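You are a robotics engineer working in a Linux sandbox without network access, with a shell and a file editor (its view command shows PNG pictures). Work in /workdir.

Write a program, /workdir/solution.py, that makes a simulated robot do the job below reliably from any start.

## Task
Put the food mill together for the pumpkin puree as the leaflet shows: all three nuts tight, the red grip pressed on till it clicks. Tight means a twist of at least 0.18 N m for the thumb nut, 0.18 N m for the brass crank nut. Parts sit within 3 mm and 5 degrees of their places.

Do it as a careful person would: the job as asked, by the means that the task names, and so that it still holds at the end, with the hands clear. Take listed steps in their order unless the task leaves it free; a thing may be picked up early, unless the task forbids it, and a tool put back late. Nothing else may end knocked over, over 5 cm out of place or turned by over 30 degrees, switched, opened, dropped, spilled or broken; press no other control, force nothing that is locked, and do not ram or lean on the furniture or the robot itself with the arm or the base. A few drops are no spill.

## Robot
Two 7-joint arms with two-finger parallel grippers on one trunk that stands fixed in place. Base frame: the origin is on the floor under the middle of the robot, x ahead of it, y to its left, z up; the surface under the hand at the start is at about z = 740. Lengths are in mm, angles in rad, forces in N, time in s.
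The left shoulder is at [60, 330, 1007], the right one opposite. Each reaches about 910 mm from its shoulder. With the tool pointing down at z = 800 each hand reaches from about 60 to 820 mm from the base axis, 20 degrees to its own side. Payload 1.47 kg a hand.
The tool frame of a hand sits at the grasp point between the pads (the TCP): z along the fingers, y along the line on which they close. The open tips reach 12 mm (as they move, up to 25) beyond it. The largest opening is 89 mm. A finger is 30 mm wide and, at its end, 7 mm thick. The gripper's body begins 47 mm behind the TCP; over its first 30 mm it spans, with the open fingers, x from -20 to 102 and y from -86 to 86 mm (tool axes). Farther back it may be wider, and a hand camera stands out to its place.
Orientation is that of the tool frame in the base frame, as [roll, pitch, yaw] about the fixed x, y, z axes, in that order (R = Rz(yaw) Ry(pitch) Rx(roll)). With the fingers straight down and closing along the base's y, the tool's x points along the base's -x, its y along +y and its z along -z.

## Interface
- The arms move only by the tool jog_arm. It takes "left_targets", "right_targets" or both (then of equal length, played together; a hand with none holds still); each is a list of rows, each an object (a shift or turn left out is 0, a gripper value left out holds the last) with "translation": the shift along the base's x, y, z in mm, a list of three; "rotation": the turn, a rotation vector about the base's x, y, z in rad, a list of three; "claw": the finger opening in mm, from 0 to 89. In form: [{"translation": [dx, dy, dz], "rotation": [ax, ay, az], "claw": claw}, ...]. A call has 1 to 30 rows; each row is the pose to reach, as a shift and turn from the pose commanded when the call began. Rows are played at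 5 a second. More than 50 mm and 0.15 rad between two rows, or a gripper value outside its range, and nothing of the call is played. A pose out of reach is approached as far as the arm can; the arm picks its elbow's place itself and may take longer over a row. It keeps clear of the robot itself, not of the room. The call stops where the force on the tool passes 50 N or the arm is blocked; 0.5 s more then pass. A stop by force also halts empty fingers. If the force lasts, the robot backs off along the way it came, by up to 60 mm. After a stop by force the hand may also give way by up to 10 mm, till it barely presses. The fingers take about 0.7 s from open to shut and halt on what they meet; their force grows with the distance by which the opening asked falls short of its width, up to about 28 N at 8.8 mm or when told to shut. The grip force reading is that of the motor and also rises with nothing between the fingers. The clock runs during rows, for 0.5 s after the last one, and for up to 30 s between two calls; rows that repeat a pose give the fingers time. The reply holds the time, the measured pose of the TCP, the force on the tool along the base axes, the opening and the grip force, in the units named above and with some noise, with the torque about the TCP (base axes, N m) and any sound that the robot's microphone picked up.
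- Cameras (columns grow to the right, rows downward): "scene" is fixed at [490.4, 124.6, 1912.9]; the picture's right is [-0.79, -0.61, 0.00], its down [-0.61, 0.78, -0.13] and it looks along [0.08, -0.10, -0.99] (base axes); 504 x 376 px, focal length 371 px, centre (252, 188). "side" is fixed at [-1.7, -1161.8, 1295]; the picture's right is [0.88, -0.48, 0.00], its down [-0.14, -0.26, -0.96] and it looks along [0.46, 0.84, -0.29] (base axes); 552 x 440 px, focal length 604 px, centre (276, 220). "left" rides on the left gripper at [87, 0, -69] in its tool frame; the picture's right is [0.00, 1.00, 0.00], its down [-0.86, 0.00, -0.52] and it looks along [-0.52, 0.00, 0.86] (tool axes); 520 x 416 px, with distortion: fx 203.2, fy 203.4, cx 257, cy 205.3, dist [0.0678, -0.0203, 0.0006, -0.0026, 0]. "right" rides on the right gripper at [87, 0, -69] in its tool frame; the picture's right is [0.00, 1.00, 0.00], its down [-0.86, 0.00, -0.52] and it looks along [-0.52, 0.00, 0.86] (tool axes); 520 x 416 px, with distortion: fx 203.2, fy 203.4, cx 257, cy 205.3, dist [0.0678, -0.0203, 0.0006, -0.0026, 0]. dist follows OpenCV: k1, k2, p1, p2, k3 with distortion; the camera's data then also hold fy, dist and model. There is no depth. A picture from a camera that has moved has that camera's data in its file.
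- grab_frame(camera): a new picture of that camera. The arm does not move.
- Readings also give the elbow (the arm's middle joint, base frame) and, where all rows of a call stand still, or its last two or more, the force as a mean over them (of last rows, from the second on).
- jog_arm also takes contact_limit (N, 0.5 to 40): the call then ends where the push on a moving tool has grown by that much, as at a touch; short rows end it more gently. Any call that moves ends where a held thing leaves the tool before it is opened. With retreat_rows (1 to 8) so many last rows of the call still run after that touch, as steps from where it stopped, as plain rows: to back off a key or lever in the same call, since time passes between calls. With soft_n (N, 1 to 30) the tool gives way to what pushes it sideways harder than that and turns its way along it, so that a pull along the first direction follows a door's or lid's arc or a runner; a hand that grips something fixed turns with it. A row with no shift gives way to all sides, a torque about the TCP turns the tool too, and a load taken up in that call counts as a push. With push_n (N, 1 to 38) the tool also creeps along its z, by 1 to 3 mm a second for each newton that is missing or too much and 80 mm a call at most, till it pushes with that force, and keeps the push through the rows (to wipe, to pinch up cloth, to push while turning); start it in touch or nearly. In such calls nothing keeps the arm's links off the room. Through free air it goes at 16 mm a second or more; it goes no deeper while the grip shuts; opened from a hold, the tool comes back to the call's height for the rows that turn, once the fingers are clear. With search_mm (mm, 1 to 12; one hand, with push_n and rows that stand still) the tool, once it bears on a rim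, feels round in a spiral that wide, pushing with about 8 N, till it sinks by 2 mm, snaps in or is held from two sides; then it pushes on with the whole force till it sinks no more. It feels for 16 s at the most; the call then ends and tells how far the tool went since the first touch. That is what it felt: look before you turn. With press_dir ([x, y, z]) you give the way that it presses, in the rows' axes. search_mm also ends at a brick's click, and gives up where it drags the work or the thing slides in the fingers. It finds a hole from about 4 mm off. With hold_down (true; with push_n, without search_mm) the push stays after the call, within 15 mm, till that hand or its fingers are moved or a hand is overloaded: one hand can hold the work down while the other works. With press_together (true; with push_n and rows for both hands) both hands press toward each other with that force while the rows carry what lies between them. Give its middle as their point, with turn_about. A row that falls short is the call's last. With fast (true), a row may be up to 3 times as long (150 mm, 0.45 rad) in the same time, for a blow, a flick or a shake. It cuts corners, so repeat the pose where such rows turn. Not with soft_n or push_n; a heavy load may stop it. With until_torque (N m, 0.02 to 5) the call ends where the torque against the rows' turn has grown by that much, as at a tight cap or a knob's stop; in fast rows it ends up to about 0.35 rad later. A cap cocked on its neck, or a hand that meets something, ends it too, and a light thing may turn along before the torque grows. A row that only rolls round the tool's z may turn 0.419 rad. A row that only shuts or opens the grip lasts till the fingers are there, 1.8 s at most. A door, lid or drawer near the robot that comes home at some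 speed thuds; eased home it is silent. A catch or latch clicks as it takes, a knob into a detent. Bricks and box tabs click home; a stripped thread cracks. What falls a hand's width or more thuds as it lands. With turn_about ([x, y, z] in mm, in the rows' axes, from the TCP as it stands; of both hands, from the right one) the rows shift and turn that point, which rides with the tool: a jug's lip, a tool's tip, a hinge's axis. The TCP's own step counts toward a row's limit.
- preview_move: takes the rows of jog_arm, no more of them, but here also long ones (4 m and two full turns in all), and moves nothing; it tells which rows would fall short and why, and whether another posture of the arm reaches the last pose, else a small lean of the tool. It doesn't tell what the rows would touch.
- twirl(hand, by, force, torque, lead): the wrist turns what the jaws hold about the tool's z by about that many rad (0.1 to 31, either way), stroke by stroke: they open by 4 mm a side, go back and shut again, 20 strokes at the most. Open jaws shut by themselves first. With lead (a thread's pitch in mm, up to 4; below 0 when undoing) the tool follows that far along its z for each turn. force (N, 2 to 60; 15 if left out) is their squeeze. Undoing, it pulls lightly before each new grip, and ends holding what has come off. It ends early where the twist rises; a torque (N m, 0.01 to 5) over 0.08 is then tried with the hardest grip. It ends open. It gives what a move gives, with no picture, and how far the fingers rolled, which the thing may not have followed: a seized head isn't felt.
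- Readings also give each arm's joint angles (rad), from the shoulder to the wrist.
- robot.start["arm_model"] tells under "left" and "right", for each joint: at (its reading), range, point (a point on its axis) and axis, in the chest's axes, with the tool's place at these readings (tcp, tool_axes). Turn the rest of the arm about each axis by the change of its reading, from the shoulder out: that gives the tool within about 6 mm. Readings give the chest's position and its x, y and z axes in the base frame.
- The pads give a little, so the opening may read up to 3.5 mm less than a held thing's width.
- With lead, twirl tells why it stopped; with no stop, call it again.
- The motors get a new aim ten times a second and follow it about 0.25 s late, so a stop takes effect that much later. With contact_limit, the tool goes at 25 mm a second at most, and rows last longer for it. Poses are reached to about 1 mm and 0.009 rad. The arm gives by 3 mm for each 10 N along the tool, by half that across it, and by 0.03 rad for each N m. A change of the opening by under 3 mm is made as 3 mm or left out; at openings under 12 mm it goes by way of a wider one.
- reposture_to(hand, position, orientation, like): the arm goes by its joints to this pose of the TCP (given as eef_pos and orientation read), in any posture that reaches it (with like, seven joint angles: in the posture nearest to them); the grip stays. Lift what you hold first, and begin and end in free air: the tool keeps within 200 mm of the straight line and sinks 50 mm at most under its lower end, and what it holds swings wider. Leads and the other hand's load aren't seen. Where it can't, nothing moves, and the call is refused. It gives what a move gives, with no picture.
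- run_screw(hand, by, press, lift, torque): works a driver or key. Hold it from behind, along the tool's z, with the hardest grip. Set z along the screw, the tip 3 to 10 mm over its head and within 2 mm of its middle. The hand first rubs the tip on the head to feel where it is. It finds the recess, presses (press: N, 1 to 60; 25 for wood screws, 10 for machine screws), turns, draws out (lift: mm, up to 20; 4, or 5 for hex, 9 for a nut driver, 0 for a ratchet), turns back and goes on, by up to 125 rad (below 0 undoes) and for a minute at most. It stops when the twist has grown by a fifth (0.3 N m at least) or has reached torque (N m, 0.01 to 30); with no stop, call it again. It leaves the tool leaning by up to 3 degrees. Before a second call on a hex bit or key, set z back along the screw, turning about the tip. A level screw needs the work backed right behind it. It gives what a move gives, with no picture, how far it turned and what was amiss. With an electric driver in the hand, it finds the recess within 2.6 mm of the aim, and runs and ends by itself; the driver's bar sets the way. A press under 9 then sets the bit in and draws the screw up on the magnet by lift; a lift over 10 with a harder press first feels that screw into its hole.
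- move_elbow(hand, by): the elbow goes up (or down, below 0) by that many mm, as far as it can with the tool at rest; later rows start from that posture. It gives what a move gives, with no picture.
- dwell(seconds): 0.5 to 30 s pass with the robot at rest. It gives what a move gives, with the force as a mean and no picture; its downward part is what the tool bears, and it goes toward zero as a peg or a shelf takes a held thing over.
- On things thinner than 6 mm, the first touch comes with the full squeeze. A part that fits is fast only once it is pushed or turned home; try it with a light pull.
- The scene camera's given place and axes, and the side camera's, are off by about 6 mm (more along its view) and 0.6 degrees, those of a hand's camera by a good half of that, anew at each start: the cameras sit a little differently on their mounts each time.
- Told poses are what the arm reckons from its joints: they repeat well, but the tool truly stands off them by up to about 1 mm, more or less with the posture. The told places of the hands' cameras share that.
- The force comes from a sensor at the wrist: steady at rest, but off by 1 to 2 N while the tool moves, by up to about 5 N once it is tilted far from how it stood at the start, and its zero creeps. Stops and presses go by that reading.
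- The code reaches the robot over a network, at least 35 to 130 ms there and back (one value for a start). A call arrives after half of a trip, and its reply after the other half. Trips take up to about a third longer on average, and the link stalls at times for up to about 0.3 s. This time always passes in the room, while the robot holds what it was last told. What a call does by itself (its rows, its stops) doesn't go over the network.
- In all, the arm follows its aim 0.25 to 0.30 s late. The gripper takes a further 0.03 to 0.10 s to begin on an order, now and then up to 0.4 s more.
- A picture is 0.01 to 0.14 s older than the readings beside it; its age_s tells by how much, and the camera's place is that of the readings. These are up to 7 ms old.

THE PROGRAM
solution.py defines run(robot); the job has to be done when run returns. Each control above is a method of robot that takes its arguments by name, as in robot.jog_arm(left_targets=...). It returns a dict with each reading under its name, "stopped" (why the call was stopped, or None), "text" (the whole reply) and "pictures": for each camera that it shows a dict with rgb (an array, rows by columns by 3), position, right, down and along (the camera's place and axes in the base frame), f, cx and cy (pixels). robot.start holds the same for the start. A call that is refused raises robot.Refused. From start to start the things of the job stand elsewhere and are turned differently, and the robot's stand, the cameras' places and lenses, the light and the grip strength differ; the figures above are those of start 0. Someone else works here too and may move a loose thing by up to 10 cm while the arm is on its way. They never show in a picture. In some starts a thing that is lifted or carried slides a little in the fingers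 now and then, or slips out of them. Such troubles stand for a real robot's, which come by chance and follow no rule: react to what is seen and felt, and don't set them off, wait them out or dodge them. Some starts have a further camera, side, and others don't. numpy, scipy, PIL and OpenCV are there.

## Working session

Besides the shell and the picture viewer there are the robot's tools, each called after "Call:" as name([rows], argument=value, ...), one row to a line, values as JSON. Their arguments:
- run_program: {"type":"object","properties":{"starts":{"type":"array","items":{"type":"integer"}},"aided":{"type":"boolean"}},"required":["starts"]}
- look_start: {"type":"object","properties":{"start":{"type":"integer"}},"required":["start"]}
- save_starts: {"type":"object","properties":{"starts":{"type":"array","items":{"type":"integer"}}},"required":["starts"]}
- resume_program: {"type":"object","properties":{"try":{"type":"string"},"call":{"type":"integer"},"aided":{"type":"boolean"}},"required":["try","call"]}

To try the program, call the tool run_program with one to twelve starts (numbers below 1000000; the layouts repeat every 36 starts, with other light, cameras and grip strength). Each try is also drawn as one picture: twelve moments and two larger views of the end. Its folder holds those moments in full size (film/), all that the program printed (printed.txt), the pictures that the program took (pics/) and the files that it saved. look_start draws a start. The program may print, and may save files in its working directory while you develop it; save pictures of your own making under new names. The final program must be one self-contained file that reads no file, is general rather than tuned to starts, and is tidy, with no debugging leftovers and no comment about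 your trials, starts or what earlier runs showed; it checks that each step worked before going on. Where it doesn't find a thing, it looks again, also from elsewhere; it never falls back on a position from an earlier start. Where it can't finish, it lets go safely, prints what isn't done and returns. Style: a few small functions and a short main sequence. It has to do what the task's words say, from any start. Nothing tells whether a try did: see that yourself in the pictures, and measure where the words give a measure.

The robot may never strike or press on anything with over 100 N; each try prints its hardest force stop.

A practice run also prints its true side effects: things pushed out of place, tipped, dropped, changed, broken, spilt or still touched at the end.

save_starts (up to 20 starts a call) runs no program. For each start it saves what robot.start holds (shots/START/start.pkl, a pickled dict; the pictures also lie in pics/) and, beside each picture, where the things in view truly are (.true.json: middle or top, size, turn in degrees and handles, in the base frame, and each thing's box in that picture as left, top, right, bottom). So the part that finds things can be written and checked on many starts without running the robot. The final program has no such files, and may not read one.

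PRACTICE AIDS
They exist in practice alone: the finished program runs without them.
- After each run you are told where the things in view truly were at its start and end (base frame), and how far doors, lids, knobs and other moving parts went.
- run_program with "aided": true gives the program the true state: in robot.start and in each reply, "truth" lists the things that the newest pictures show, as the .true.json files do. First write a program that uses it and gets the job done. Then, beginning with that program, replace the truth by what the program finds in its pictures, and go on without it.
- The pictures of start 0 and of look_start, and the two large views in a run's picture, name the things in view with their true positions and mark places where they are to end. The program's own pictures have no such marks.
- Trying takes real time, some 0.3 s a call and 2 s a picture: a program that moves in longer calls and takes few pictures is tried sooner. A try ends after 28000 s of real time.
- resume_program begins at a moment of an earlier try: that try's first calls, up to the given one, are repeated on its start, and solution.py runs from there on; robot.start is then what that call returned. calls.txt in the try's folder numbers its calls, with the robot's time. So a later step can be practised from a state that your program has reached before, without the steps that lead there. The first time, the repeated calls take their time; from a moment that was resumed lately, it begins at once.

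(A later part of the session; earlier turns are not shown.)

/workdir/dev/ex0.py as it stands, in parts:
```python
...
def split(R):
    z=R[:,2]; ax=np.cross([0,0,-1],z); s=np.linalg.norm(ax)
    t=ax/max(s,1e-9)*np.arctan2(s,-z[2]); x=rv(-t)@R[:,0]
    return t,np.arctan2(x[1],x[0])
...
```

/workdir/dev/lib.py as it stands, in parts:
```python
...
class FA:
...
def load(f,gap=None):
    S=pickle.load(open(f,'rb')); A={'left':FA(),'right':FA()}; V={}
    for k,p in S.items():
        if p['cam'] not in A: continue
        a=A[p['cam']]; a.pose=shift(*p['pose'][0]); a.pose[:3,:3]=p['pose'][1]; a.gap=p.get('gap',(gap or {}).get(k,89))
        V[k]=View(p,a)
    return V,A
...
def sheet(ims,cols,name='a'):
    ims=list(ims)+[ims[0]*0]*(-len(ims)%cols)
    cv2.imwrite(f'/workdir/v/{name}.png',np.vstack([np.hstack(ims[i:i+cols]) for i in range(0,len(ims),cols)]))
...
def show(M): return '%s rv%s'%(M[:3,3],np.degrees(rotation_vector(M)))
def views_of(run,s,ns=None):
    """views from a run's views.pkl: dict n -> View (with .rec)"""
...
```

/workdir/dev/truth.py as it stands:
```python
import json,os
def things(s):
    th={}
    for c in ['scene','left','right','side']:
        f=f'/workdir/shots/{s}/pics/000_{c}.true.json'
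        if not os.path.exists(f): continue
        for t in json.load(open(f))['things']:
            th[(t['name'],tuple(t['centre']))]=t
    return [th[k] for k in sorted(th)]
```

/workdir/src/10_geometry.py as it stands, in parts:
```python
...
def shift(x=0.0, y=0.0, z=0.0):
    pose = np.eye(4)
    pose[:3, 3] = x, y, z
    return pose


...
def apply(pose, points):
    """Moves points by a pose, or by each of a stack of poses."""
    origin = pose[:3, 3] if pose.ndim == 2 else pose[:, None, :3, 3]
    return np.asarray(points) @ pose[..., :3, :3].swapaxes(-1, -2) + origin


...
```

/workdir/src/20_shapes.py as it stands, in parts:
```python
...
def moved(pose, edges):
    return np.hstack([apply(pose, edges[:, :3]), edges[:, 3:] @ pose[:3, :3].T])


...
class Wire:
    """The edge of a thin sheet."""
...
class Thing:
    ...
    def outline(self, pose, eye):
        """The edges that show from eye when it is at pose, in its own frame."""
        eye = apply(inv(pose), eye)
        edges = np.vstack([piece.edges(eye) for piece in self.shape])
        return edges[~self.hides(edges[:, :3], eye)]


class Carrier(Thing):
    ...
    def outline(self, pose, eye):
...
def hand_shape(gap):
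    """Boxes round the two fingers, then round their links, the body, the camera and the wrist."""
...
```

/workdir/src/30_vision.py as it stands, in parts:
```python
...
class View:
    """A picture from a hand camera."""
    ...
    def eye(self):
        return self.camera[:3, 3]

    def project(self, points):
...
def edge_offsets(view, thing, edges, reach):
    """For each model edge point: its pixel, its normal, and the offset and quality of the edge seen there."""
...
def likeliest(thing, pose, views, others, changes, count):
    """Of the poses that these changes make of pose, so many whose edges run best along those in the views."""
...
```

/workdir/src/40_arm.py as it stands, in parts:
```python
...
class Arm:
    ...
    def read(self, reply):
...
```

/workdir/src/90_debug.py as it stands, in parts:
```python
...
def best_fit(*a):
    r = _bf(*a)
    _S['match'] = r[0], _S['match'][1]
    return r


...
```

```bash
cd /workdir && cat src/40_arm.py; cat src/80_run.py
```

```text
# ---------------------------------------------------------------- arms

REACH = 646                         # from the shoulder to the wrist joint
FOLD = 1.0                          # with the wrist bent up further, the robot picks a posture of its own
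GIVE = np.array([0.5, 0.5, 0.7])    # how far the tool gives way for each newton


def hand_pose(place, yaw, lean=0.0):
    """The tool at place, with its camera toward yaw and its fingers leaning that way from straight down."""
    return shift(*place) @ turn(z=yaw) @ turn(y=-lean) @ DOWN


@lru_cache
def hand_points(gap):
    """Points on the pads, and points on the rest of the hand."""
    skins = [block.skin(step) for block, step in zip(hand_shape(gap), (8, 8, 11, 11, 14, 14, 14, 14, 20, 25))]
    return np.vstack(skins[:2]), np.vstack(skins[2:])


def known(*but):
    return [thing for thing in THINGS if thing.pose is not None and thing not in but]


class Ground:
    """A map of the heights of things, and of further points, widened by each of three margins."""
    MARGINS = 2, 6, 14

    def __init__(self, things, points=np.zeros((1, 3))):
        self.maps = self.highest(np.vstack([points, *[apply(thing.pose, thing.points) for thing in things]]))

    def highest(self, points):
        heights = np.zeros((700, 1000), np.float32)
        np.maximum.at(heights, self.cells(points), points[:, 2])
        return [cv2.dilate(heights, cv2.getStructuringElement(cv2.MORPH_ELLIPSE, (m + 1, m + 1))) + m / 2
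                for m in self.MARGINS]

    @staticmethod
    def cells(points):
        return (np.clip(points[..., 0] / 2 + 0.5, 0, 699).astype(int),
                np.clip(points[..., 1] / 2 + 500.5, 0, 999).astype(int))

    def overlaps(self, points):
        """For each margin, how far the points would have to rise to be clear."""
        cells = self.cells(points)
        return [(heights[cells] - points[..., 2]).max(-1) for heights in self.maps]


class Undercut(Ground):
    """Such a map in which there is room under the flare and the handle of the bowl."""

    def __init__(self, things):
        super().__init__(things)
        points = [apply(thing.pose, thing.points) * (1, 1, -(thing is BOWL or thing.mounted)) for thing in things]
        self.roofs = [2000 - depths for depths in self.highest(np.vstack(points) + 2000 * UP)]

    def overlaps(self, points):
        cells, z = self.cells(points), points[..., 2]
        return [((heights[cells] - z) * (z > roofs[cells])).max(-1) for heights, roofs in zip(self.maps, self.roofs)]

    def overhangs(self, points):
        roofs = self.roofs[1][self.cells(points)]
        return ((points[:, 2] < roofs) & (roofs < TABLE + 200)).any()


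class Arm:
    """An arm with its hand and camera.

    load is the part in its fingers, held that part's pose in the tool, and origin the pose that it was taken from.
    """

    def __init__(self, robot, side):
        self.robot, self.side = robot, side
        self.model = {name: np.array(value) for name, value in robot.start['arm_model'][side].items()}
        self.chest = shift(*robot.start['chest position'])
        self.shoulder = apply(self.chest, self.model['point'][0])
        self.roll_sense = -np.sign(self.model['axis'][6] @ self.model['tool_axes'][2])
        self.home = hand_pose((310, self.shoulder[1], 1060), 0)
        self.wall = abs(self.shoulder[1]) + 150     # the y that it keeps short of; at first no more than it needs
        self.camera_error = self.held = self.origin = np.eye(4)
        self.load = self.other = None
        self.steadying = False
        self.read(robot.start)
        self.rest = self.wrench

    def read(self, reply):
        def reading(name):
            return np.array(reply[f'{self.side}_{name}'])
        self.pose = shift(*reading('eef_pos'))
        self.pose[:3, :3] = Rotation.from_euler('xyz', reading('orientation')).as_matrix()
        self.gap, self.joints = float(reading('finger_gap')), reading('joint angles')
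        self.wrench, self.text = np.r_[reading('wrist_force'), reading('torque')], reply['text']
        if self.load:
            self.load.pose = self.pose @ self.held
            if self.gap < HOLDS[self.load].width - 5:
                part, self.load = self.load, None
                part.pose, part.fallen = None, True
                raise Failed(f'the {part.name} slipped out of the fingers')

    @property
    def strain(self):
        """The force and torque on the tool, beyond what it last read in free air."""
        return self.wrench - self.rest

    @property
    def yielded(self):
        """How far the tool has given way to that force."""
        return np.clip(GIVE * self.strain[:3], -5, (5, 5, 20))

    def look(self):
        return View(self.robot.grab_frame(camera=self.side)['pictures'][self.side], self)

    def forward(self, joints):
        """The tool's pose and the elbow's place at these joint angles."""
        model, links = self.model, [self.chest]
        for point, axis, change in zip(model['point'], model['axis'], joints - model['at']):
            links.append(links[-1] @ about(point, turn(*axis * change)))
        tool = shift(*model['tcp'])
        tool[:3, :3] = model['tool_axes'].T
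        return links[-1] @ tool, apply(links[4], model['point'][3])

    def posture(self, pose):
        """Joint angles for a tool pose, with the elbow up and away from the wall."""
        def misses(joints):
            tool, elbow = self.forward(joints)
            return np.r_[(tool - pose)[:3, 3], 300 * rotation_vector(tool @ inv(pose)),
                         3 * joints[2], joints[4], 0.1 * max(elbow[1] + 175 - self.wall, 0)]
        outward = self.outward(pose)
        roll = np.clip(wrap(twist(pose @ DOWN) - outward), -3, 3)
        usual = outward * self.model['axis'][0, 2], 0.1, 0, 2, 0, 1.2 - tilt(pose @ DOWN), self.roll_sense * roll
        low, high = self.model['range'].T
        return min((least_squares(misses, np.clip(start, low, high), bounds=(low, high), ftol=1e-4)
                    for start in (usual, [*self.joints[:6], usual[6]])), key=lambda result: result.cost).x

    def wrist(self, poses):
        """Where the wrist joint is with the tool at these poses."""
        along = poses[..., :3, 2]
        behind = poses[..., :3, 3] - 247 * along
        inward = self.shoulder - behind
        return behind + 76 * unit(inward - along * (inward * along).sum(-1, keepdims=True))

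    def stretch(self, poses):
        return norm(self.wrist(poses) - self.shoulder, axis=-1)

    def fold(self, poses):
        """About how far the wrist is bent up with the tool at these poses and the elbow high."""
        lean, (x, y, z) = tilt(poses @ DOWN), (poses[:, :3, 3] - 247 * poses[:, :3, 2] - self.shoulder).T
        wrist = hypot(x, y) + 1j * z - 76 * np.exp(1j * lean)
        return lean - 1.35 - np.angle(wrist) + np.arccos(np.minimum(abs(wrist) / 702 + 49 / abs(wrist), 1))

    def room(self, poses, body):
        """How far the wrist, and points that ride with the tool, keep off the wall."""
        return self.wall - np.maximum(apply(poses, body)[..., 1].max(-1), self.wrist(poses)[..., 1] + 100)

    def outward(self, poses):
        return heading(poses[..., :3, 3] - self.shoulder)

    def coordinates(self, pose, roll=0.0):
        """Place, lean and yaw of a tool pose, with the yaw counted as the wrist would roll to it."""
        near = self.outward(pose) + roll
        yaw = near + wrap(twist(pose @ DOWN) - near)
        return np.r_[pose[:3, 3], rotation_vector(pose @ DOWN @ turn(z=-yaw))[:2], yaw]

    def way_to(self, target, step=45):
        """Poses from here to the target, a row apart."""
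        a, b = self.coordinates(self.pose, self.roll_sense * self.joints[6]), self.coordinates(target)
        count = 1 + int(max(norm((b - a)[:3]) / step, (norm((b - a)[3:5]) + abs(b - a)[5]) / 0.14))
        return [shift(*c[:3]) @ turn(*c[3:5]) @ turn(z=c[5]) @ DOWN for c in np.linspace(a, b, count + 1)[1:]]

    def play(self, poses, claws=None, **options):
        """Plays tool poses as rows, with one finger opening or one for each; tells why it stopped, if it did."""
        claws = np.broadcast_to(claws, len(poses))
        for first in range(0, len(poses), 30):
            rows = [{'translation': (pose - self.pose)[:3, 3].tolist(),
                     'rotation': rotation_vector(pose @ inv(self.pose)).tolist(),
                     **({} if claw is None else {'claw': float(claw)})}
                    for pose, claw in zip(poses[first:first + 30], claws[first:])]
            try:
                reply = self.robot.jog_arm(**{f'{self.side}_targets': rows}, **options)
            except self.robot.Refused as reason:
                raise Failed(f'a move of the {self.side} hand was refused ({reason})')
            self.read(reply)
            if reply['stopped']:
                return reply['stopped']

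    def follow(self, poses, claw=None):
        """Moves through free air; a second go makes up for a start at which the tool had given way."""
        stopped = self.play([*poses, poses[-1]], claw)
        if not stopped and not self.is_at(poses[-1]):
            stopped = self.play([*self.way_to(poses[-1]), poses[-1]])
        self.confirm(poses[-1], stopped)

    def is_at(self, target):
        miss = inv(target) @ self.pose
        return norm(miss[:3, 3]) < 4 and norm(rotation_vector(miss)) < 0.04

    def confirm(self, target, stopped):
        if not self.is_at(target):
            raise Failed(f'the {self.side} hand fell short ({stopped or "out of reach"})')
        self.rest = self.wrench

    def feel(self, target):
        """Moves slowly toward the target; tells whether it touched something on the way."""
        step = 2 if norm((target - self.pose)[:3, 3]) < 25 else 3.5
        return bool(self.play([*self.way_to(target, step), target], contact_limit=4))

    def within_reach(self, pose):
        """The pose, drawn in toward the shoulder as far as need be."""
        while self.stretch(pose) > REACH + 2:
            pose = shift(*2 * unit(self.shoulder[:2] - pose[:2, 3])) @ pose
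        return pose

    def rise(self, height):
        self.follow([self.within_reach(pose) for pose in self.way_to(shift(z=height) @ self.pose, 15)])

    def back_out(self, body):
        """Takes points that ride with the tool out from under the bowl, by the shortest free and level way."""
        ground = Undercut(known(self.load))
        if not ground.overhangs(apply(self.pose, body)):
            return
        for reach, way in product(range(10, 100, 10), around(16)):
            moves = np.array([shift(r * cos(way), r * sin(way)) for r in range(10, reach + 1, 10)])
            poses = shift(z=5) @ moves @ self.pose
            if not (ground.overhangs(apply(poses[-1], body)) or ground.overlaps(apply(poses, body))[0].max() > 0
                    or self.stretch(poses[-1]) > REACH):
                self.origin = moves[-1] @ self.origin
                return self.follow(poses)

    def travel(self, target, claw=None):
        """Moves up, over all things and down to the target, once the other arm has made room."""
        if target is not self.home and not self.other.steadying:
            self.other.park()
        load = [apply(self.held, self.load.points[::5])] if self.load else []
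        body = np.vstack([*hand_points(20), *hand_points(round(max(self.gap, 20))), *load])
        ground = Ground(known(self.load), apply(self.other.pose, hand_points(89)[1]))

        def lack(poses):
            points = apply(poses, body)
            return np.maximum(ground.overlaps(points)[-1], TABLE + 70 - points[..., 2].min(1))

        if self.pose[2, 3] < TABLE + 110:
            self.back_out(body)
        way = np.array([self.pose, *self.way_to(target)])
        heights = way[:, 2, 3] + np.maximum(lack(way) + 25, 0)
        for index, pose in enumerate(way):
            pose[2, 3] = min(heights[:index + 3].max(), heights[max(index - 2, 0):].max())
            pose[:] = self.within_reach(pose)
            if 0 < index < len(way) - 1:
                pose[1, 3] -= max(20 - self.room(pose, body), 0)
        if norm(way[0] - self.pose) > 3:
            self.follow(self.way_to(way[0]))
        self.swing(way[1:], lambda poses: (lack(poses) + 10, 12 - self.room(poses, body)))
        if norm((target - self.pose)[:3, 3]) > 3 or abs((claw or self.gap) - self.gap) > 2:
            self.follow(self.way_to(target), claw)

    def swing(self, way, dangers):
        """Goes by the joints to the end of the way; by stages, or else by rows, where it would stray into danger."""
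        joints = self.posture(way[-1])
        tools, elbows = map(np.array, zip(*map(self.forward, np.linspace(self.joints, joints, 15))))
        strays = joints[5] < -FOLD or tools[:, 2, 3].min() < tools[[0, -1], 2, 3].min() - 45 or any(
            danger.max() > max(0, danger[0], danger[-1]) + 1 for danger in (*dangers(tools), elbows[:, 1] + 150 - self.wall))
        if strays and len(way) > 1:
            self.swing(way[:len(way) // 2], dangers)
            self.swing(way[len(way) // 2:], dangers)
        elif strays or not self.reposture(way[-1], joints):
            self.follow([pose for start, end in zip([self.pose, *way], way) for pose in bridge(start, end)])

    def reposture(self, target, joints):
        """Goes by the joints to the target; tells whether the robot agreed to that."""
        try:
            reply = self.robot.reposture_to(hand=self.side, position=target[:3, 3].tolist(), like=joints.tolist(),
                                            orientation=Rotation.from_matrix(target[:3, :3]).as_euler('xyz').tolist())
        except self.robot.Refused:
            return False
        self.read(reply)
        self.confirm(target, reply['stopped'])
        return True

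    def park(self):
        if norm((self.pose - self.home)[:3, 3]) > 20:
            self.travel(self.home)

    def shut_on(self, width):
        """Shuts the fingers; tells whether they met something of that width."""
        self.play([self.pose] * 2, 0)
        return -4.5 < self.gap - width < 2.5

    def let_go(self, more=18, ease=None):
        """Eases off the force on the tool, by a known shift or as far as it has yielded; then opens the fingers by so much."""
        self.load, self.steadying, claw = None, False, min(self.gap + more, 89)
        self.play([shift(*ease or self.yielded) @ self.pose] * 4, [None, None, claw, claw])


def bridge(start, end):
    """The pose end, after as many others as it takes to cover the distance to it in rows."""
    back = (start - end)[:3, 3]
    count = 1 + int(norm(back) / 48)
    return [shift(*back * k / count) @ end for k in range(count - 1, -1, -1)]
# ---------------------------------------------------------------- the job

STEPS = [(DISC, None), (PADDLE, None), (SLEEVE, None), (BAR, None), *[(nut, fasten_bar) for nut in THUMB_NUTS],
         (CRANK, None), (BRASS_NUT, fasten_crank), (GRIP, fasten_grip)]


def withdraw(arms):
    """Puts back what the hands carry, lets go of all else and takes them out of the way."""
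    for arm in sorted(arms, key=lambda arm: arm.steadying):
        if arm.load:
            with suppress(Failed):
                set_down(arm, arm.origin)
        if arm.load:
            arm.feel(shift(z=TABLE - arm.pose[2, 3]) @ arm.pose)
        arm.let_go()
        arm.park()


def assemble(arms, part, fasten):
    """Mounts a part and fastens it, trying again after mishaps."""
    avoid = []
    for _ in range(8):
        try:
            if not part.mounted:
                carry(arms, part, avoid)
            if part.mounted and fasten:
                fasten(arms, part)
            part.done = part.mounted
            if part.done:
                return
        except Failed as trouble:
            print(f'Trying again: {trouble}.')
            withdraw(arms)
            views = locate_mill(arms)
            if part.pose is None or part.pose[2, 3] > TABLE + 28:
                sits(part, views)
    raise Failed(f'the {part.name} could not be fitted')


def run(robot):
    arms = left, right = Arm(robot, 'left'), Arm(robot, 'right')
    left.other, right.other = right, left
    for thing in THINGS:
        thing.pose, thing.mounted, thing.done, thing.fallen = None, False, False, False
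    try:
        find_parts(find_fixtures(arms))
        for part, fasten in STEPS:
            assemble(arms, part, fasten)
        set_crank(arms, radians(1.6))
    except Failed as trouble:
        undone = ', '.join(part.name for part, _ in STEPS if not part.done)
        print(f'Not done: {undone or "the crank along the bar"} ({trouble}).')
    with suppress(Failed):
        withdraw(arms)
```

```bash
cd /workdir && export OMP_NUM_THREADS=1 && cat > dev/f1.py <<'EOF'
exec(open('/workdir/dev/lib.py').read())
ims=[]
for s in (67,53,69):
    V=views_of('036',s,range(0,50))
    vs=[v for v in V.values() if v.rec['side']=='left']
    err=vs[-1].rec['error']; v=vs[4]; v.arm.camera_error=err
    print(s,[ (n,x.rec['side']) for n,x in V.items()], v.rec['gap'], show(inv(v.tool)@v.told))
    for k,b in enumerate(hand_shape(v.rec['gap'])[:2]):
        c=v.project(apply(v.tool,b.corners)); m=c.mean(0); z=400/110
        A=np.array([[z,0,200-m[0]*z],[0,z,200-m[1]*z]])
        im=cv2.warpAffine(np.clip(255*(v.lens['rgb'][...,::-1]/255.)**0.55,0,255).astype(np.uint8),A,(400,400),flags=cv2.INTER_CUBIC)
        for q in c*z+A[:,2]: cv2.circle(im,tuple(np.round(q*8).astype(int)),20,(0,255,0),-1,cv2.LINE_AA,3)
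        ims.append(im)
sheet([ims[i] for i in (0,2,4,1,3,5)],3)
EOF
python dev/f1.py
```

```text
67 [(6, 'left'), (10, 'left'), (12, 'left'), (14, 'left'), (19, 'right'), (21, 'right'), (23, 'right'), (25, 'right'), (28, 'right'), (30, 'right'), (32, 'right'), (38, 'left'), (40, 'left'), (42, 'left'), (45, 'left'), (47, 'left')] 88.8 [ 87.53   0.32 -68.1 ] rv[-24.43 -24.41  87.65]
53 [(4, 'left'), (8, 'left'), (10, 'left'), (12, 'left'), (17, 'right'), (19, 'right'), (21, 'right'), (23, 'right'), (26, 'right'), (28, 'right'), (30, 'right'), (36, 'left'), (38, 'left'), (40, 'left'), (43, 'left'), (45, 'left'), (48, 'left')] 88.9 [ 85.95   0.05 -68.51] rv[-24.29 -24.48  87.66]
69 [(7, 'left'), (11, 'left'), (13, 'left'), (15, 'left'), (20, 'right'), (22, 'right'), (24, 'right'), (26, 'right'), (29, 'right'), (31, 'right'), (33, 'right'), (39, 'left'), (41, 'left'), (43, 'left'), (46, 'left'), (48, 'left')] 88.8 [ 87.51   0.01 -68.36] rv[-24.38 -24.3   87.53]
```

View /workdir/v/a.png

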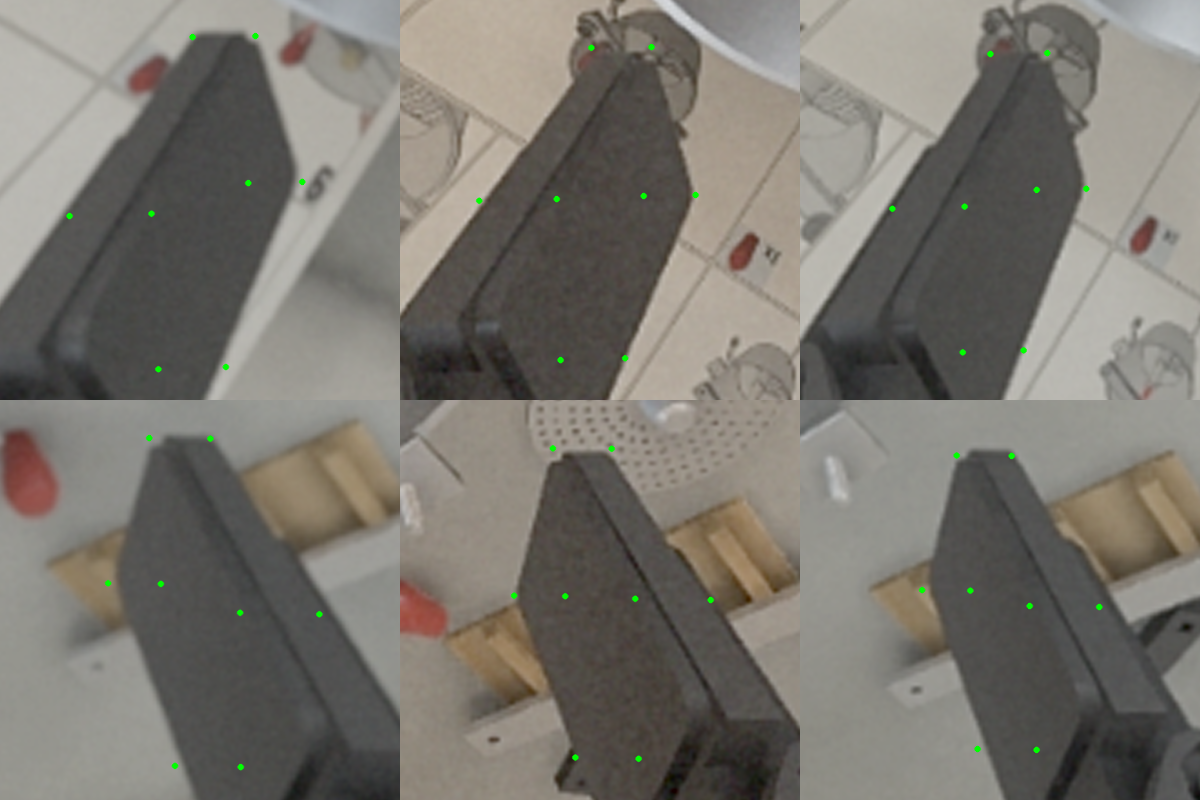

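```bash
cd /workdir && cp -r src src_old9 && sed -n 1,119p src/20_shapes.py && ls shots | tr '\n' ' ' && ls shots/0 && nproc
```

```text
# ---------------------------------------------------------------- shapes

def line(*corners):
    """Points along a polyline, each with its direction: rows of six numbers."""
    rows = []
    for a, b in zip(np.array(corners, float), np.array(corners[1:], float)):
        count = int(np.clip(norm(b - a) / 2.5, 1, 12 + norm(b - a) / 12))
        steps = (np.arange(count)[:, None] + 0.5) / count
        rows.append(np.hstack([a + steps * (b - a), np.tile(unit(b - a), (count, 1))]))
    return np.vstack(rows)


def moved(pose, edges):
    return np.hstack([apply(pose, edges[:, :3]), edges[:, 3:] @ pose[:3, :3].T])


class Round:
    """A body of revolution about z (or a hole of that form), with sharp edges at the given rims."""

    def __init__(self, z, r, at=np.eye(4), hole=False, rims=(0, -1)):
        self.z, self.r = np.array(z, float), np.broadcast_to(r, len(z))
        self.at, self.back, self.hole = at, inv(at), hole
        self.rims = np.zeros((0, 6))
        for z, r in zip(self.z[list(rims)], self.r[list(rims)]):
            a = around(int(12 * np.sqrt(r / 2.5)))
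            self.rims = np.r_[self.rims, np.c_[r * cos(a), r * sin(a), z + 0 * a, -sin(a), cos(a), 0 * a]]

    def edges(self, eye):
        rows, eye = [self.rims], apply(self.back, eye)
        for i in range(0 if self.hole else len(self.z) - 1):
            z, r = self.z[i:i + 2], self.r[i:i + 2]
            graze = (r[0] + (r[1] - r[0]) / (z[1] - z[0]) * (eye[2] - z[0])) / (hypot(*eye[:2]) + 1e-9)
            if abs(graze) < 1:
                sides = heading(eye) + np.arccos(graze) * np.array([-1, 1])
                rows += [line(*np.c_[r * cos(a), r * sin(a), z]) for a in sides]
        return moved(self.at, np.vstack(rows))

    def skin(self, step):
        rings = [(z, np.interp(z, self.z, self.r)) for z in spread(self.z[0], self.z[-1], step)]
        rings += [(self.z[-1], r) for r in np.arange(0, self.r[-1], step) if self.r[-1] < 70]
        return apply(self.at, [(r * cos(a), r * sin(a), z) for z, r in rings for a in spread(0, 2 * pi, step / (r + 2))])

    def contains(self, points, margin):
        x, y, z = apply(self.back, points).T
        return ((z > self.z[0] - margin) & (z < self.z[-1] + margin)
                & (x * x + y * y < (np.interp(z, self.z, self.r) + margin) ** 2))


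class Block:
    """A box (or a hole of that form)."""

    def __init__(self, x, y, z, at=np.eye(4), hole=False):
        self.low, self.high = np.sort([x, y, z]).T
        self.at, self.back, self.hole = at, inv(at), hole
        self.corners = apply(at, list(product(x, y, z)))
        self.rims = np.vstack([line(self.corners[i], self.corners[i + step])
                               for step in (1, 2, 4) for i in range(8) if not i & step])

    def edges(self, eye):
        return self.rims

    def skin(self, step):
        points = np.array(list(product(*(spread(*ends, step) for ends in zip(self.low, self.high)))))
        return apply(self.at, points[((points == self.low) | (points == self.high)).any(1)])

    def contains(self, points, margin):
        points = apply(self.back, points)
        x, y, z = np.moveaxis(np.maximum(self.low - points, points - self.high), -1, 0)
        return np.maximum(np.maximum(x, y), z) < margin


class Wire:
    """The edge of a thin sheet."""
    hole = False

    def __init__(self, *corners):
        self.rims = line(*corners)

    def edges(self, eye):
        return self.rims

    def skin(self, step):
        return self.rims[:, :3]

    def contains(self, points, margin):
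        return np.zeros(len(points), bool)


def bore(z, r, x=0):
    return Round(z, r, shift(x), hole=True)


@dataclass(eq=False)
class Thing:
    name: str
    shape: list
    middle: tuple           # a point on its axis, about where its bulk is
    paint: str = None       # a colour that tells it from the rest
    yaws: tuple = (0,)      # the turns about its z that are told apart in a search
    rests: tuple = (0,)     # how far from upright it may have been put down, in degrees
    spills: tuple = ()      # and how far it may land after a fall
    pose: np.ndarray = None
    mounted: bool = False
    done: bool = False      # mounted, and fastened if it has to be
    fallen: bool = False    # it may have had a fall
    riders = ()             # the mounted parts that move with it

    def __post_init__(self):
        self.points = np.vstack([piece.skin(4) for piece in self.shape if not piece.hole])
        self.radius = norm(self.points - self.middle, axis=1).max()
        self.box = Block(*np.c_[self.points.min(0), self.points.max(0)])

    @property
    def place(self):
        return apply(self.pose, self.middle)

    @property
    def tips(self):
        return self.rests + self.spills * self.fallen
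0 1 10 11 12 13 14 15 16 17 18 19 2 20 21 22 23 24 25 26 27 28 29 3 30 31 32 33 34 35 36 37 38 39 4 5 56 57 6 61 7 8 9 pics
start.pkl
2
```

```bash
cd /workdir && export OMP_NUM_THREADS=1 && cat > dev/f2.py <<'EOF'
exec(open('/workdir/dev/lib.py').read())
# gather the first views of each arm, one run per start number
D={}
for d in sorted(glob.glob('/workdir/runs/0[1-3]*'))[::-1]:
    run,s=d.split('/')[-1].split('_start')
    if s in D or int(run)<15 or 31<=int(run)<=35: continue
    try:
        f=open(d+'/views.pkl','rb'); R=[]
        while len(R)<20:
            R.append(pickle.load(f))
        if R[0]['n']>12: continue
    except Exception as e: continue
    D[s]=(run,R)
print(len(D),sorted((int(s),r[0]) for s,r in D.items()))
pickle.dump(D,open('/tmp/first.pkl','wb'))
EOF
python dev/f2.py
cat > dev/f3.py <<'EOF'
exec(open('/workdir/dev/lib.py').read())
D=pickle.load(open('/tmp/first.pkl','rb'))
def mk(r,a):
    p=dict(r['picture']); p['rgb']=cv2.imdecode(p['rgb'],1); a.pose=r['pose']; a.gap=r['gap']; v=View(p,a); v.rec=r; return v
def fingers(near=15,outer=51.5,tip=12.2,inner=44.4,end=11.2,far=-14):
    return Thing('fingers',[w for s in(-1,1) for w in (Wire((near,s*outer,tip-12),(near,s*outer,tip),(near,s*(inner+2.5),tip)),Wire((12,s*inner,end),(-12,s*inner,end)),Wire((far,s*inner,end-2),(far,s*inner,end-24)))],(0,0,0))
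if __name__=='__main__':
    F=fingers(); out=[]
    for s,(run,R) in D.items():
        for side in 'left','right':
            a=FA(); rs=[r for r in R if r['side']==side]; es=[];ms=[]
            for r in rs[:4]:
                v=mk(r,a); v.clear[:]=1
                starts=[v.tool@shift(x,y,z) for x,y,z in product((-3,3),(-3,3),(-4,4))]
                m,P=best_fit(F,starts,[v],(),(9,9,9,1e-5,1e-5,1e-5)); es.append((inv(v.told)@v.tool@inv(P)@v.told)[:3,3]); ms.append(m)
            E=rs[-1]['error']; c=apply(inv(v.told)@v.tool,(0,0,0)); eq=c-apply(inv(E),c)
            print(s,side,np.array(ms),np.median(es,0),np.ptp(es,axis=0),'bowl',eq,'diff',np.median(es,0)-eq); out.append([*np.median(es,0),*eq])
    out=np.array(out); print(out.mean(0),out.std(0),(out[:,:3]-out[:,3:]).std(0))
EOF
time python dev/f3.py | tail -n 30
```

```text
50 [(0, '017'), (1, '018'), (2, '018'), (4, '015'), (7, '018'), (9, '018'), (12, '018'), (16, '018'), (23, '018'), (27, '018'), (28, '017'), (34, '018'), (35, '018'), (37, '025'), (38, '019'), (39, '027'), (40, '027'), (41, '027'), (42, '036'), (43, '025'), (44, '025'), (45, '025'), (46, '026'), (47, '036'), (49, '030'), (50, '030'), (51, '029'), (52, '025'), (53, '036'), (54, '029'), (56, '029'), (57, '029'), (58, '030'), (60, '027'), (61, '029'), (62, '036'), (63, '024'), (65, '027'), (66, '029'), (67, '036'), (68, '030'), (69, '036'), (70, '024'), (71, '019'), (72, '036'), (75, '036'), (76, '026'), (82, '026'), (112, '026'), (118, '026')]
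71 right [0.4  0.45 0.42 0.4 ] [-0.13 -1.86 -3.65] [3.79 0.56 1.88] bowl [0. 0. 0.] diff [-0.13 -1.86 -3.65]
38 left [0.68 0.68 0.67 0.69] [ 2.32  0.63 -5.72] [0.51 0.15 0.23] bowl [ 2.06  2.97 -6.02] diff [ 0.27 -2.34  0.3 ]
38 right [0.39 0.43 0.43 0.57] [ 1.49 -3.68  3.28] [3.67 3.31 5.47] bowl [0. 0. 0.] diff [ 1.49 -3.68  3.28]
9 left [0.66 0.68 0.67 0.7 ] [ 1.67  2.48 -4.5 ] [0.44 0.54 0.24] bowl [ 0.58  3.11 -4.52] diff [ 1.09 -0.63  0.03]
9 right [0.39 0.39 0.4  0.4 ] [-2.28 -0.7  -3.72] [0.62 3.96 8.45] bowl [0. 0. 0.] diff [-2.28 -0.7  -3.72]
7 left [0.67 0.7  0.53 0.67] [ 2.21 -0.78 -4.58] [0.2  0.57 0.96] bowl [ 2.36  0.01 -4.42] diff [-0.15 -0.79 -0.16]
7 right [0.6  0.44 0.6  0.62] [ 0.61 -0.84  4.48] [2.16 1.55 5.45] bowl [-0.49 -1.86  4.71] diff [ 1.1   1.01 -0.22]
35 left [0.37 0.38 0.37 0.38] [ 2.2   3.52 -3.2 ] [4.12 0.85 1.16] bowl [-0.23  2.79 -7.84] diff [2.42 0.73 4.64]
35 right [0.39 0.44 0.39 0.4 ] [-1.82 -2.07 -7.16] [3.65 0.78 1.58] bowl [0. 0. 0.] diff [-1.82 -2.07 -7.16]
34 left [0.67 0.71 0.67 0.71] [ 3.48 -3.2  -9.38] [0.38 0.54 0.21] bowl [ 2.64 -3.69 -9.22] diff [ 0.84  0.49 -0.16]
34 right [0.67 0.66 0.66 0.69] [ 4.36  1.76 -1.3 ] [0.15 0.24 0.16] bowl [0. 0. 0.] diff [ 4.36  1.76 -1.3 ]
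27 left [0.66 0.52 0.65 0.66] [-2.83 -0.41  5.92] [0.5  0.44 0.65] bowl [-3.74 -0.43  7.11] diff [ 0.91  0.03 -1.19]
27 right [0.67 0.64 0.41 0.68] [-1.77 -2.    1.7 ] [1.19 2.14 5.06] bowl [0. 0. 0.] diff [-1.77 -2.    1.7 ]
23 left [0.68 0.67 0.61 0.68] [ 3.21 -0.51  0.93] [0.12 0.51 0.24] bowl [2.87 0.22 1.22] diff [ 0.34 -0.73 -0.29]
23 right [0.71 0.65 0.39 0.71] [-1.07 -2.29 -1.66] [1.27 2.26 5.31] bowl [-1.2  -3.54 -0.91] diff [ 0.13  1.24 -0.75]
2 left [0.64 0.66 0.66 0.67] [-3.27 -4.18  3.47] [0.46 0.47 0.15] bowl [-2.58 -3.73  4.71] diff [-0.69 -0.45 -1.25]
2 right [0.69 0.65 0.66 0.69] [2.85 0.44 0.62] [0.5  0.07 0.37] bowl [0. 0. 0.] diff [2.85 0.44 0.62]
16 left [0.65 0.67 0.66 0.69] [-2.61  1.66 -0.28] [0.4  1.1  0.24] bowl [-2.78  2.15  0.64] diff [ 0.16 -0.48 -0.92]
16 right [0.7  0.69 0.69 0.7 ] [ 1.57  2.62 -8.13] [0.27 0.28 0.25] bowl [ 0.69  1.83 -8.36] diff [0.88 0.78 0.23]
12 left [0.41 0.39 0.42 0.4 ] [ 1.3  -2.63 -6.26] [ 0.36  2.78 10.03] bowl [ 0.46 -1.74 -1.02] diff [ 0.84 -0.88 -5.24]
12 right [0.61 0.63 0.66 0.7 ] [ 3.19  0.08 -0.27] [0.41 0.48 0.34] bowl [0. 0. 0.] diff [ 3.19  0.08 -0.27]
1 left [0.65 0.69 0.41 0.71] [ 0.58 -1.02 -4.8 ] [3.32 2.72 9.16] bowl [ 2.28 -1.38 -4.86] diff [-1.71  0.36  0.06]
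1 right [0.4  0.4  0.38 0.38] [ 0.17 -2.16 -3.45] [4.02 0.74 1.5 ] bowl [0. 0. 0.] diff [ 0.17 -2.16 -3.45]
28 left [0.66 0.67 0.4  0.68] [-1.28 -1.98  3.23] [1.74 2.47 4.12] bowl [-0.88 -1.45  4.75] diff [-0.4  -0.52 -1.53]
28 right [0.38 0.38 0.38 0.38] [-2.44 -1.92 -0.56] [3.01 3.47 7.98] bowl [0. 0. 0.] diff [-2.44 -1.92 -0.56]
0 left [0.7  0.68 0.66 0.7 ] [1.53 1.51 1.9 ] [0.21 1.1  0.77] bowl [0.37 1.02 2.17] diff [ 1.16  0.49 -0.26]
0 right [0.68 0.6  0.67 0.65] [-1.64  0.03 -3.93] [0.34 1.11 0.96] bowl [0. 0. 0.] diff [-1.64  0.03 -3.93]
4 left [0.67 0.67 0.62 0.67] [-2.95 -2.36 -1.15] [0.28 0.35 0.35] bowl [-2.57 -1.16 -0.83] diff [-0.38 -1.2  -0.32]
4 right [0.38 0.4  0.42 0.39] [-2.6  -0.46 -1.32] [3.23 3.22 9.35] bowl [0. 0. 0.] diff [-2.6  -0.46 -1.32]
[ 0.04 -0.25 -1.12 -0.07  0.06 -0.23] [2.17 2.31 3.73 1.37 1.88 3.85] [1.64 1.47 3.14]
real	0m38.127s
user	0m37.817s
sys	0m0.299s
```

```bash
cd /workdir && export OMP_NUM_THREADS=1 && sed -i 's/while len(R)<20/while len(R)<24/' dev/f2.py && python dev/f2.py >/dev/null && cat > dev/f3.py <<'EOF'
exec(open('/workdir/dev/lib.py').read())
D=pickle.load(open('/tmp/first.pkl','rb'))
def mk(r,a):
    p=dict(r['picture']); p['rgb']=cv2.imdecode(p['rgb'],1); a.pose=r['pose']; a.gap=r['gap']; v=View(p,a); v.rec=r; return v
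def fingers(near=15,outer=51.5,tip=12.2,inner=44.4,end=11.2,far=-14):
    return Thing('fingers',[w for s in(-1,1) for w in (Wire((near,s*outer,tip-12),(near,s*outer,tip),(near,s*(inner+2.5),tip)),Wire((12,s*inner,end),(-12,s*inner,end)),Wire((far,s*inner,end-2),(far,s*inner,end-24)))],(0,0,0))
G=np.array([shift(*p) for p in product(np.arange(-7,7.1,1),np.arange(-7,7.1,1),np.arange(-14,14.1,1.4))])
if __name__=='__main__':
    F=fingers(); out=[]; res=[]
    for s,(run,R) in D.items():
        for side in 'left','right':
            a=FA(); rs=[r for r in R if r['side']==side]; es=[];ms=[]
            for r in rs[:3]:
                v=mk(r,a); v.clear[:]=1
                starts=likeliest(F,v.tool,[v],(),v.told@G@inv(v.told),4)
                m,P=best_fit(F,starts,[v],(),(9,9,9,1e-5,1e-5,1e-5)); es.append((inv(v.told)@v.tool@inv(P)@v.told)[:3,3]); ms.append(m)
                e=moved(P,F.outline(P,v.eye)); px,nm,off,q=edge_offsets(v,F,e,2.5); res.append(np.where(q>0.5,off,np.nan))
            E=rs[-1]['error']; c=apply(inv(v.told)@v.tool,(0,0,0)); eq=c-apply(inv(E),c)
            if min(ms)<.55 or np.ptp(es,axis=0).max()>1: print(s,side,np.array(ms),np.median(es,0),np.ptp(es,axis=0),'bowl',eq,'diff',np.median(es,0)-eq)
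            out.append([*np.median(es,0),*eq])
    out=np.array(out); print('finger mean,sd',out[:,:3].mean(0),out[:,:3].std(0)); out=out[abs(out[:,3:]).sum(1)>0]; d=out[:,:3]-out[:,3:]; print(len(out),'diff',d.mean(0),d.std(0))
    print(np.c_[F.outline(np.eye(4),np.zeros(3))[:,:3],np.nanmedian(res,0),np.nanstd(res,0),np.isnan(res).mean(0)])
EOF
time python dev/f3.py
```

```text
69 left [0.61 0.52 0.6 ] [ 1.68 -3.   -3.78] [0.51 0.53 1.17] bowl [ 2.49 -2.28 -3.36] diff [-0.81 -0.72 -0.42]
67 right [0.65 0.63 0.63] [ 0.37 -1.09  1.86] [1.3  0.65 0.44] bowl [-0.35 -0.75  2.35] diff [ 0.72 -0.34 -0.48]
62 left [0.62 0.61 0.6 ] [-2.05  0.88 -2.28] [0.27 1.07 0.25] bowl [-1.3   1.79 -2.7 ] diff [-0.74 -0.91  0.42]
61 left [0.65 0.71 0.69] [ 2.51 -2.67 -0.9 ] [1.3  0.86 0.12] bowl [ 2.49 -2.1  -0.38] diff [ 0.02 -0.57 -0.52]
61 right [0.64 0.65 0.67] [-1.95  2.81  1.99] [1.34 0.66 0.43] bowl [-1.66  1.79  2.38] diff [-0.29  1.02 -0.39]
57 right [0.65 0.66 0.65] [2.82 0.43 0.28] [1.   0.81 0.98] bowl [ 2.14 -0.34  1.31] diff [ 0.68  0.77 -1.03]
54 right [0.66 0.56 0.59] [-0.99 -1.35  0.48] [1.19 0.44 0.18] bowl [-1.81 -0.21 -0.51] diff [ 0.82 -1.14  0.99]
60 left [0.63 0.65 0.65] [0.55 0.86 5.34] [1.1  1.14 1.28] bowl [-0.38  1.91  5.01] diff [ 0.93 -1.06  0.33]
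39 right [0.66 0.54 0.63] [-2.81  3.49  3.88] [0.67 0.13 0.36] bowl [-2.7   2.65  5.04] diff [-0.1   0.85 -1.16]
82 left [0.66 0.68 0.55] [-3.02 -2.6   4.27] [0.18 0.84 0.85] bowl [-2.79 -1.9   5.2 ] diff [-0.22 -0.7  -0.93]
76 left [0.7  0.71 0.65] [-2.94 -1.88 -2.12] [1.09 0.21 0.15] bowl [-2.4  -1.61 -2.95] diff [-0.53 -0.27  0.83]
118 left [0.63 0.65 0.53] [ 0.39  0.1  -1.57] [0.39 0.19 0.52] bowl [ 0.82  0.2  -2.14] diff [-0.42 -0.09  0.57]
43 left [0.63 0.65 0.54] [0.86 0.27 3.79] [0.97 0.27 1.14] bowl [-0.51  1.39  4.17] diff [ 1.38 -1.12 -0.38]
43 right [0.65 0.65 0.65] [-1.57 -0.02  7.45] [0.29 0.88 1.57] bowl [-1.68 -0.28  6.9 ] diff [0.11 0.26 0.55]
7 left [0.67 0.7  0.54] [ 2.19 -0.87 -4.65] [0.2  0.35 0.95] bowl [ 2.36  0.01 -4.42] diff [-0.17 -0.88 -0.23]
35 right [0.66 0.68 0.69] [-0.22 -0.11 -2.55] [0.33 0.46 1.07] bowl [0. 0. 0.] diff [-0.22 -0.11 -2.55]
27 left [0.66 0.52 0.65] [-2.88 -0.41  6.07] [0.32 0.46 0.65] bowl [-3.74 -0.43  7.11] diff [ 0.86  0.02 -1.04]
1 right [0.66 0.69 0.66] [ 0.11 -3.6  -8.83] [0.45 0.36 1.12] bowl [-0.46 -3.57 -8.33] diff [ 0.57 -0.03 -0.5 ]
0 left [0.7  0.68 0.66] [1.54 1.17 1.86] [0.21 1.09 0.44] bowl [0.37 1.02 2.17] diff [ 1.17  0.15 -0.3 ]
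finger mean,sd [ 0.12  0.06 -0.49] [1.91 2.23 4.28]
97 diff [ 0.11  0.06 -0.37] [0.67 0.74 0.47]
[[ 15.   -51.5    1.7   -0.95   0.41   0.01]
 [ 15.   -51.5    4.7   -0.93   0.39   0.02]
 [ 15.   -51.5    7.7   -0.92   0.37   0.02]
 [ 15.   -51.5   10.7   -0.59   0.38   0.45]
 [ 15.   -49.2   12.2    1.22   0.53   0.03]
 [ 10.67 -44.4   11.2   -0.08   0.22   0.02]
 [  8.   -44.4   11.2   -0.04   0.2    0.02]
 [  5.33 -44.4   11.2   -0.02   0.19   0.03]
 [  2.67 -44.4   11.2   -0.02   0.18   0.03]
 [  0.   -44.4   11.2   -0.02   0.19   0.03]
 [ -2.67 -44.4   11.2   -0.02   0.14   0.02]
 [ -5.33 -44.4   11.2    0.     0.14   0.02]
 [ -8.   -44.4   11.2    0.01   0.22   0.02]
 [-10.67 -44.4   11.2    0.03   0.18   0.02]
 [-14.   -44.4    7.82  -0.15   0.22   0.02]
 [-14.   -44.4    5.07  -0.16   0.24   0.01]
 [-14.   -44.4    2.32  -0.21   0.25   0.03]
 [-14.   -44.4   -0.43  -0.23   0.28   0.01]
 [-14.   -44.4   -3.18  -0.25   0.3    0.01]
 [-14.   -44.4   -5.93  -0.24   0.32   0.01]
 [-14.   -44.4   -8.68  -0.27   0.37   0.03]
 [-14.   -44.4  -11.43  -0.32   0.38   0.03]
 [ 15.    51.5    1.7    0.98   0.44   0.03]
 [ 15.    51.5    4.7    0.93   0.43   0.04]
 [ 15.    51.5    7.7    0.91   0.41   0.02]
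 [ 15.    51.5   10.7    0.64   0.44   0.44]
 [ 15.    49.2   12.2   -1.12   0.54   0.01]
 [ 10.67  44.4   11.2    0.03   0.29   0.01]
 [  8.    44.4   11.2    0.05   0.21   0.01]
 [  5.33  44.4   11.2    0.04   0.28   0.01]
 [  2.67  44.4   11.2    0.03   0.29   0.01]
 [  0.    44.4   11.2    0.03   0.23   0.01]
 [ -2.67  44.4   11.2    0.03   0.24   0.01]
 [ -5.33  44.4   11.2    0.03   0.25   0.01]
 [ -8.    44.4   11.2    0.03   0.24   0.01]
 [-10.67  44.4   11.2    0.     0.19   0.02]
 [-14.    44.4    7.82   0.16   0.21   0.01]
 [-14.    44.4    5.07   0.2    0.25   0.02]
 [-14.    44.4    2.32   0.2    0.27   0.04]
 [-14.    44.4   -0.43   0.22   0.28   0.01]
 [-14.    44.4   -3.18   0.21   0.26   0.01]
 [-14.    44.4   -5.93   0.22   0.29   0.01]
 [-14.    44.4   -8.68   0.21   0.31   0.02]
 [-14.    44.4  -11.43   0.25   0.35   0.03]]
real	0m46.912s
user	0m44.668s
sys	0m2.351s
```

```bash
cd /workdir && export OMP_NUM_THREADS=1 && cat > dev/f4.py <<'EOF'
src=open('/workdir/dev/f3.py').read().split("if __name__")[0]; exec(src)
F=fingers(outer=51.1,tip=13)
for s in '53','67','69','47','75':
    run,R=D[s]; a=FA(); rs=[r for r in R if r['side']=='left']
    es=[]
    for r in rs[:7]:
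        v=mk(r,a); v.clear[:]=1
        starts=likeliest(F,v.tool,[v],(),v.told@G@inv(v.told),4)
        m,P=best_fit(F,starts,[v],(),(9,9,9,1e-5,1e-5,1e-5)); es.append((inv(v.told)@v.tool@inv(P)@v.told)[:3,3])
        if s=='53': print(r['n'],show(inv(v.tool)@v.told),es[-1],round(m,2),apply(inv(v.told)@P,(0,0,0)))
    E=rs[-1]['error']; c=apply(inv(v.told)@v.tool,(0,0,0)); eq=c-apply(inv(E),c)
    print(s,np.median(es,0),'bowl',eq,'diff',np.median(es,0)-eq)
V=views_of('036','67',range(600,800))
for n,v in V.items(): print(n,v.rec['side'],show(inv(v.tool)@v.told),v.lens.get('age_s'))
EOF
python dev/f4.py
```

```text
4 [ 86.24  -1.02 -67.89] rv[-24.47 -24.3   87.65] [3.4  3.82 0.79] 0.64 [ -2.47  34.94 101.89]
8 [ 86.32  -0.89 -68.45] rv[-24.35 -24.27  87.64] [3.39 3.75 1.23] 0.63 [ -2.52  34.95 101.92]
10 [ 86.22  -0.56 -68.05] rv[-24.43 -24.22  87.71] [2.99 3.9  0.86] 0.61 [ -2.5  34.9 101.9]
12 [ 86.53  -0.94 -67.88] rv[-24.4  -24.21  87.71] [3.36 4.26 0.88] 0.64 [ -2.47  34.95 101.87]
36 [ 85.95   0.05 -68.51] rv[-24.29 -24.48  87.66] [2.8  3.22 1.17] 0.6 [ -2.57  34.97 101.9 ]
38 [ 86.58  -0.93 -68.23] rv[-24.3  -24.34  87.65] [3.56 4.08 1.23] 0.63 [ -2.53  34.94 101.87]
40 [ 87.5   -0.33 -68.4 ] rv[-24.48 -24.38  87.7 ] [2.86 4.5  1.92] 0.64 [ -2.48  34.98 101.89]
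53 [3.36 3.9  1.17] bowl [2.79 3.74 2.16] diff [ 0.56  0.16 -0.99]
67 [ 1.82 -2.4   5.93] bowl [ 2.29 -2.    6.36] diff [-0.48 -0.41 -0.43]
69 [ 1.73 -2.78 -3.75] bowl [ 2.49 -2.28 -3.37] diff [-0.76 -0.5  -0.38]
47 [-0.71  0.1   2.22] bowl [-1.75  0.09  3.25] diff [ 1.04  0.01 -1.03]
75 [-4.53  1.74 -0.01] bowl [-3.72  2.4   0.24] diff [-0.8  -0.66 -0.25]
607 right [ 86.63  -0.63 -68.99] rv[-24.43 -24.38  87.6 ] 0.045
609 right [ 86.7   -0.51 -68.89] rv[-24.39 -24.3   87.61] 0.042
614 left [ 85.58   0.72 -68.66] rv[-24.45 -24.43  87.58] 0.045
616 left [ 85.81   0.41 -68.65] rv[-24.43 -24.37  87.58] 0.046
619 left [ 85.97   0.61 -68.52] rv[-24.41 -24.34  87.68] 0.046
625 left [ 86.28   0.87 -68.1 ] rv[-24.31 -24.42  87.63] 0.024
627 left [ 86.57   0.84 -68.34] rv[-24.39 -24.27  87.6 ] 0.032
661 left [ 86.59   0.89 -67.86] rv[-24.42 -24.44  87.67] 0.036
663 left [ 86.22   0.75 -68.16] rv[-24.44 -24.4   87.61] 0.033
701 left [ 86.72   0.57 -68.63] rv[-24.39 -24.35  87.57] 0.025
703 left [ 86.46   0.97 -68.1 ] rv[-24.45 -24.4   87.66] 0.045
738 left [ 86.72   0.68 -68.84] rv[-24.42 -24.25  87.62] 0.034
748 right [ 86.41  -0.89 -68.76] rv[-24.42 -24.36  87.6 ] 0.047
750 right [ 86.36  -0.59 -68.89] rv[-24.37 -24.35  87.62] 0.035
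752 right [ 86.59  -0.39 -68.89] rv[-24.45 -24.36  87.58] 0.03
754 right [ 86.63  -0.66 -68.98] rv[-24.4  -24.32  87.63] 0.049
759 left [ 85.47   0.54 -68.66] rv[-24.41 -24.36  87.61] 0.044
761 left [ 85.2    0.74 -68.78] rv[-24.37 -24.36  87.64] 0.035
764 left [ 86.05   0.56 -68.11] rv[-24.51 -24.33  87.68] 0.052
770 left [ 85.82   0.56 -68.46] rv[-24.44 -24.41  87.63] 0.046
772 left [ 86.16   0.76 -68.38] rv[-24.43 -24.34  87.66] 0.047
780 left [ 86.12   0.74 -68.22] rv[-24.46 -24.37  87.56] 0.045
785 right [ 87.01  -0.33 -69.07] rv[-24.38 -24.34  87.64] 0.024
794 right [ 86.64  -0.33 -68.77] rv[-24.4  -24.42  87.56] 0.053
796 right [ 86.12  -0.99 -68.61] rv[-24.35 -24.4   87.48] 0.046
```

```bash
cd /workdir && export OMP_NUM_THREADS=1 && cat > /tmp/a.py <<'EOF'
exec(open('/workdir/dev/lib.py').read())
for s in range(0,8):
    S=pickle.load(open(f'/workdir/shots/{s}/start.pkl','rb'))
    for side in 'left','right':
        T=shift(*S[side+'_eef_pos']); T[:3,:3]=Rotation.from_euler('xyz',S[side+'_orientation']).as_matrix()
        p=S['pictures'][side]; print(s,side,apply(inv(T),p['position']),end='   ')
    print()
EOF
python /tmp/a.py; ls runs/036_start67 runs/036_start67/pics | head -20; sed -n 622,628p runs/036_start67/calls.txt | cut -c1-300; cat $(ls runs/036_start67/pics/*.json | sed -n 20p) | head -c 900
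```

```text
0 left [ 86.2    0.71 -68.3 ]   0 right [ 86.6   -0.59 -69.  ]   
1 left [ 85.8   -0.71 -67.9 ]   1 right [ 87.16   0.1  -68.37]   
2 left [ 86.7   -0.93 -68.3 ]   2 right [ 87.     0.39 -69.1 ]   
3 left [ 87.34  -0.6  -68.23]   3 right [ 86.9    0.41 -68.8 ]   
4 left [ 87.5    0.03 -68.8 ]   4 right [ 86.5    0.56 -68.9 ]   
5 left [ 86.94  -1.11 -67.93]   5 right [ 86.9    0.32 -69.  ]   
6 left [ 87.4   -0.42 -68.4 ]   6 right [ 86.73   0.22 -69.19]   
7 left [ 87.7   -0.09 -68.4 ]   7 right [ 86.2    0.41 -68.9 ]   
runs/036_start67:
calls.txt
film
film.png
log.txt
pics
printed.txt
solution.py
views.pkl

runs/036_start67/pics:
000_left.json
000_left.png
000_right.json
000_right.png
000_scene.json
000_scene.png
000_side.json
000_side.png
007_left.json
622 949.2 s jog_arm
623 951.8 s reposture_to
624 953.5 s jog_arm
625 953.6 s grab_frame
626 957.8 s jog_arm
627 957.9 s grab_frame
628 960.1 s jog_arm
{"position": [450.5, 282.3, 1027.6], "right": [-0.0011, -1.0, 0.0053], "down": [-0.9919, 0.0018, 0.1265], "along": [-0.1265, -0.0051, -0.9919], "f": 203.2, "cx": 257.0, "cy": 205.3, "fy": 203.4, "dist": [0.0678, -0.0203, 0.0006, -0.0026, 0], "model": "radial", "age_s": 0.035}
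```

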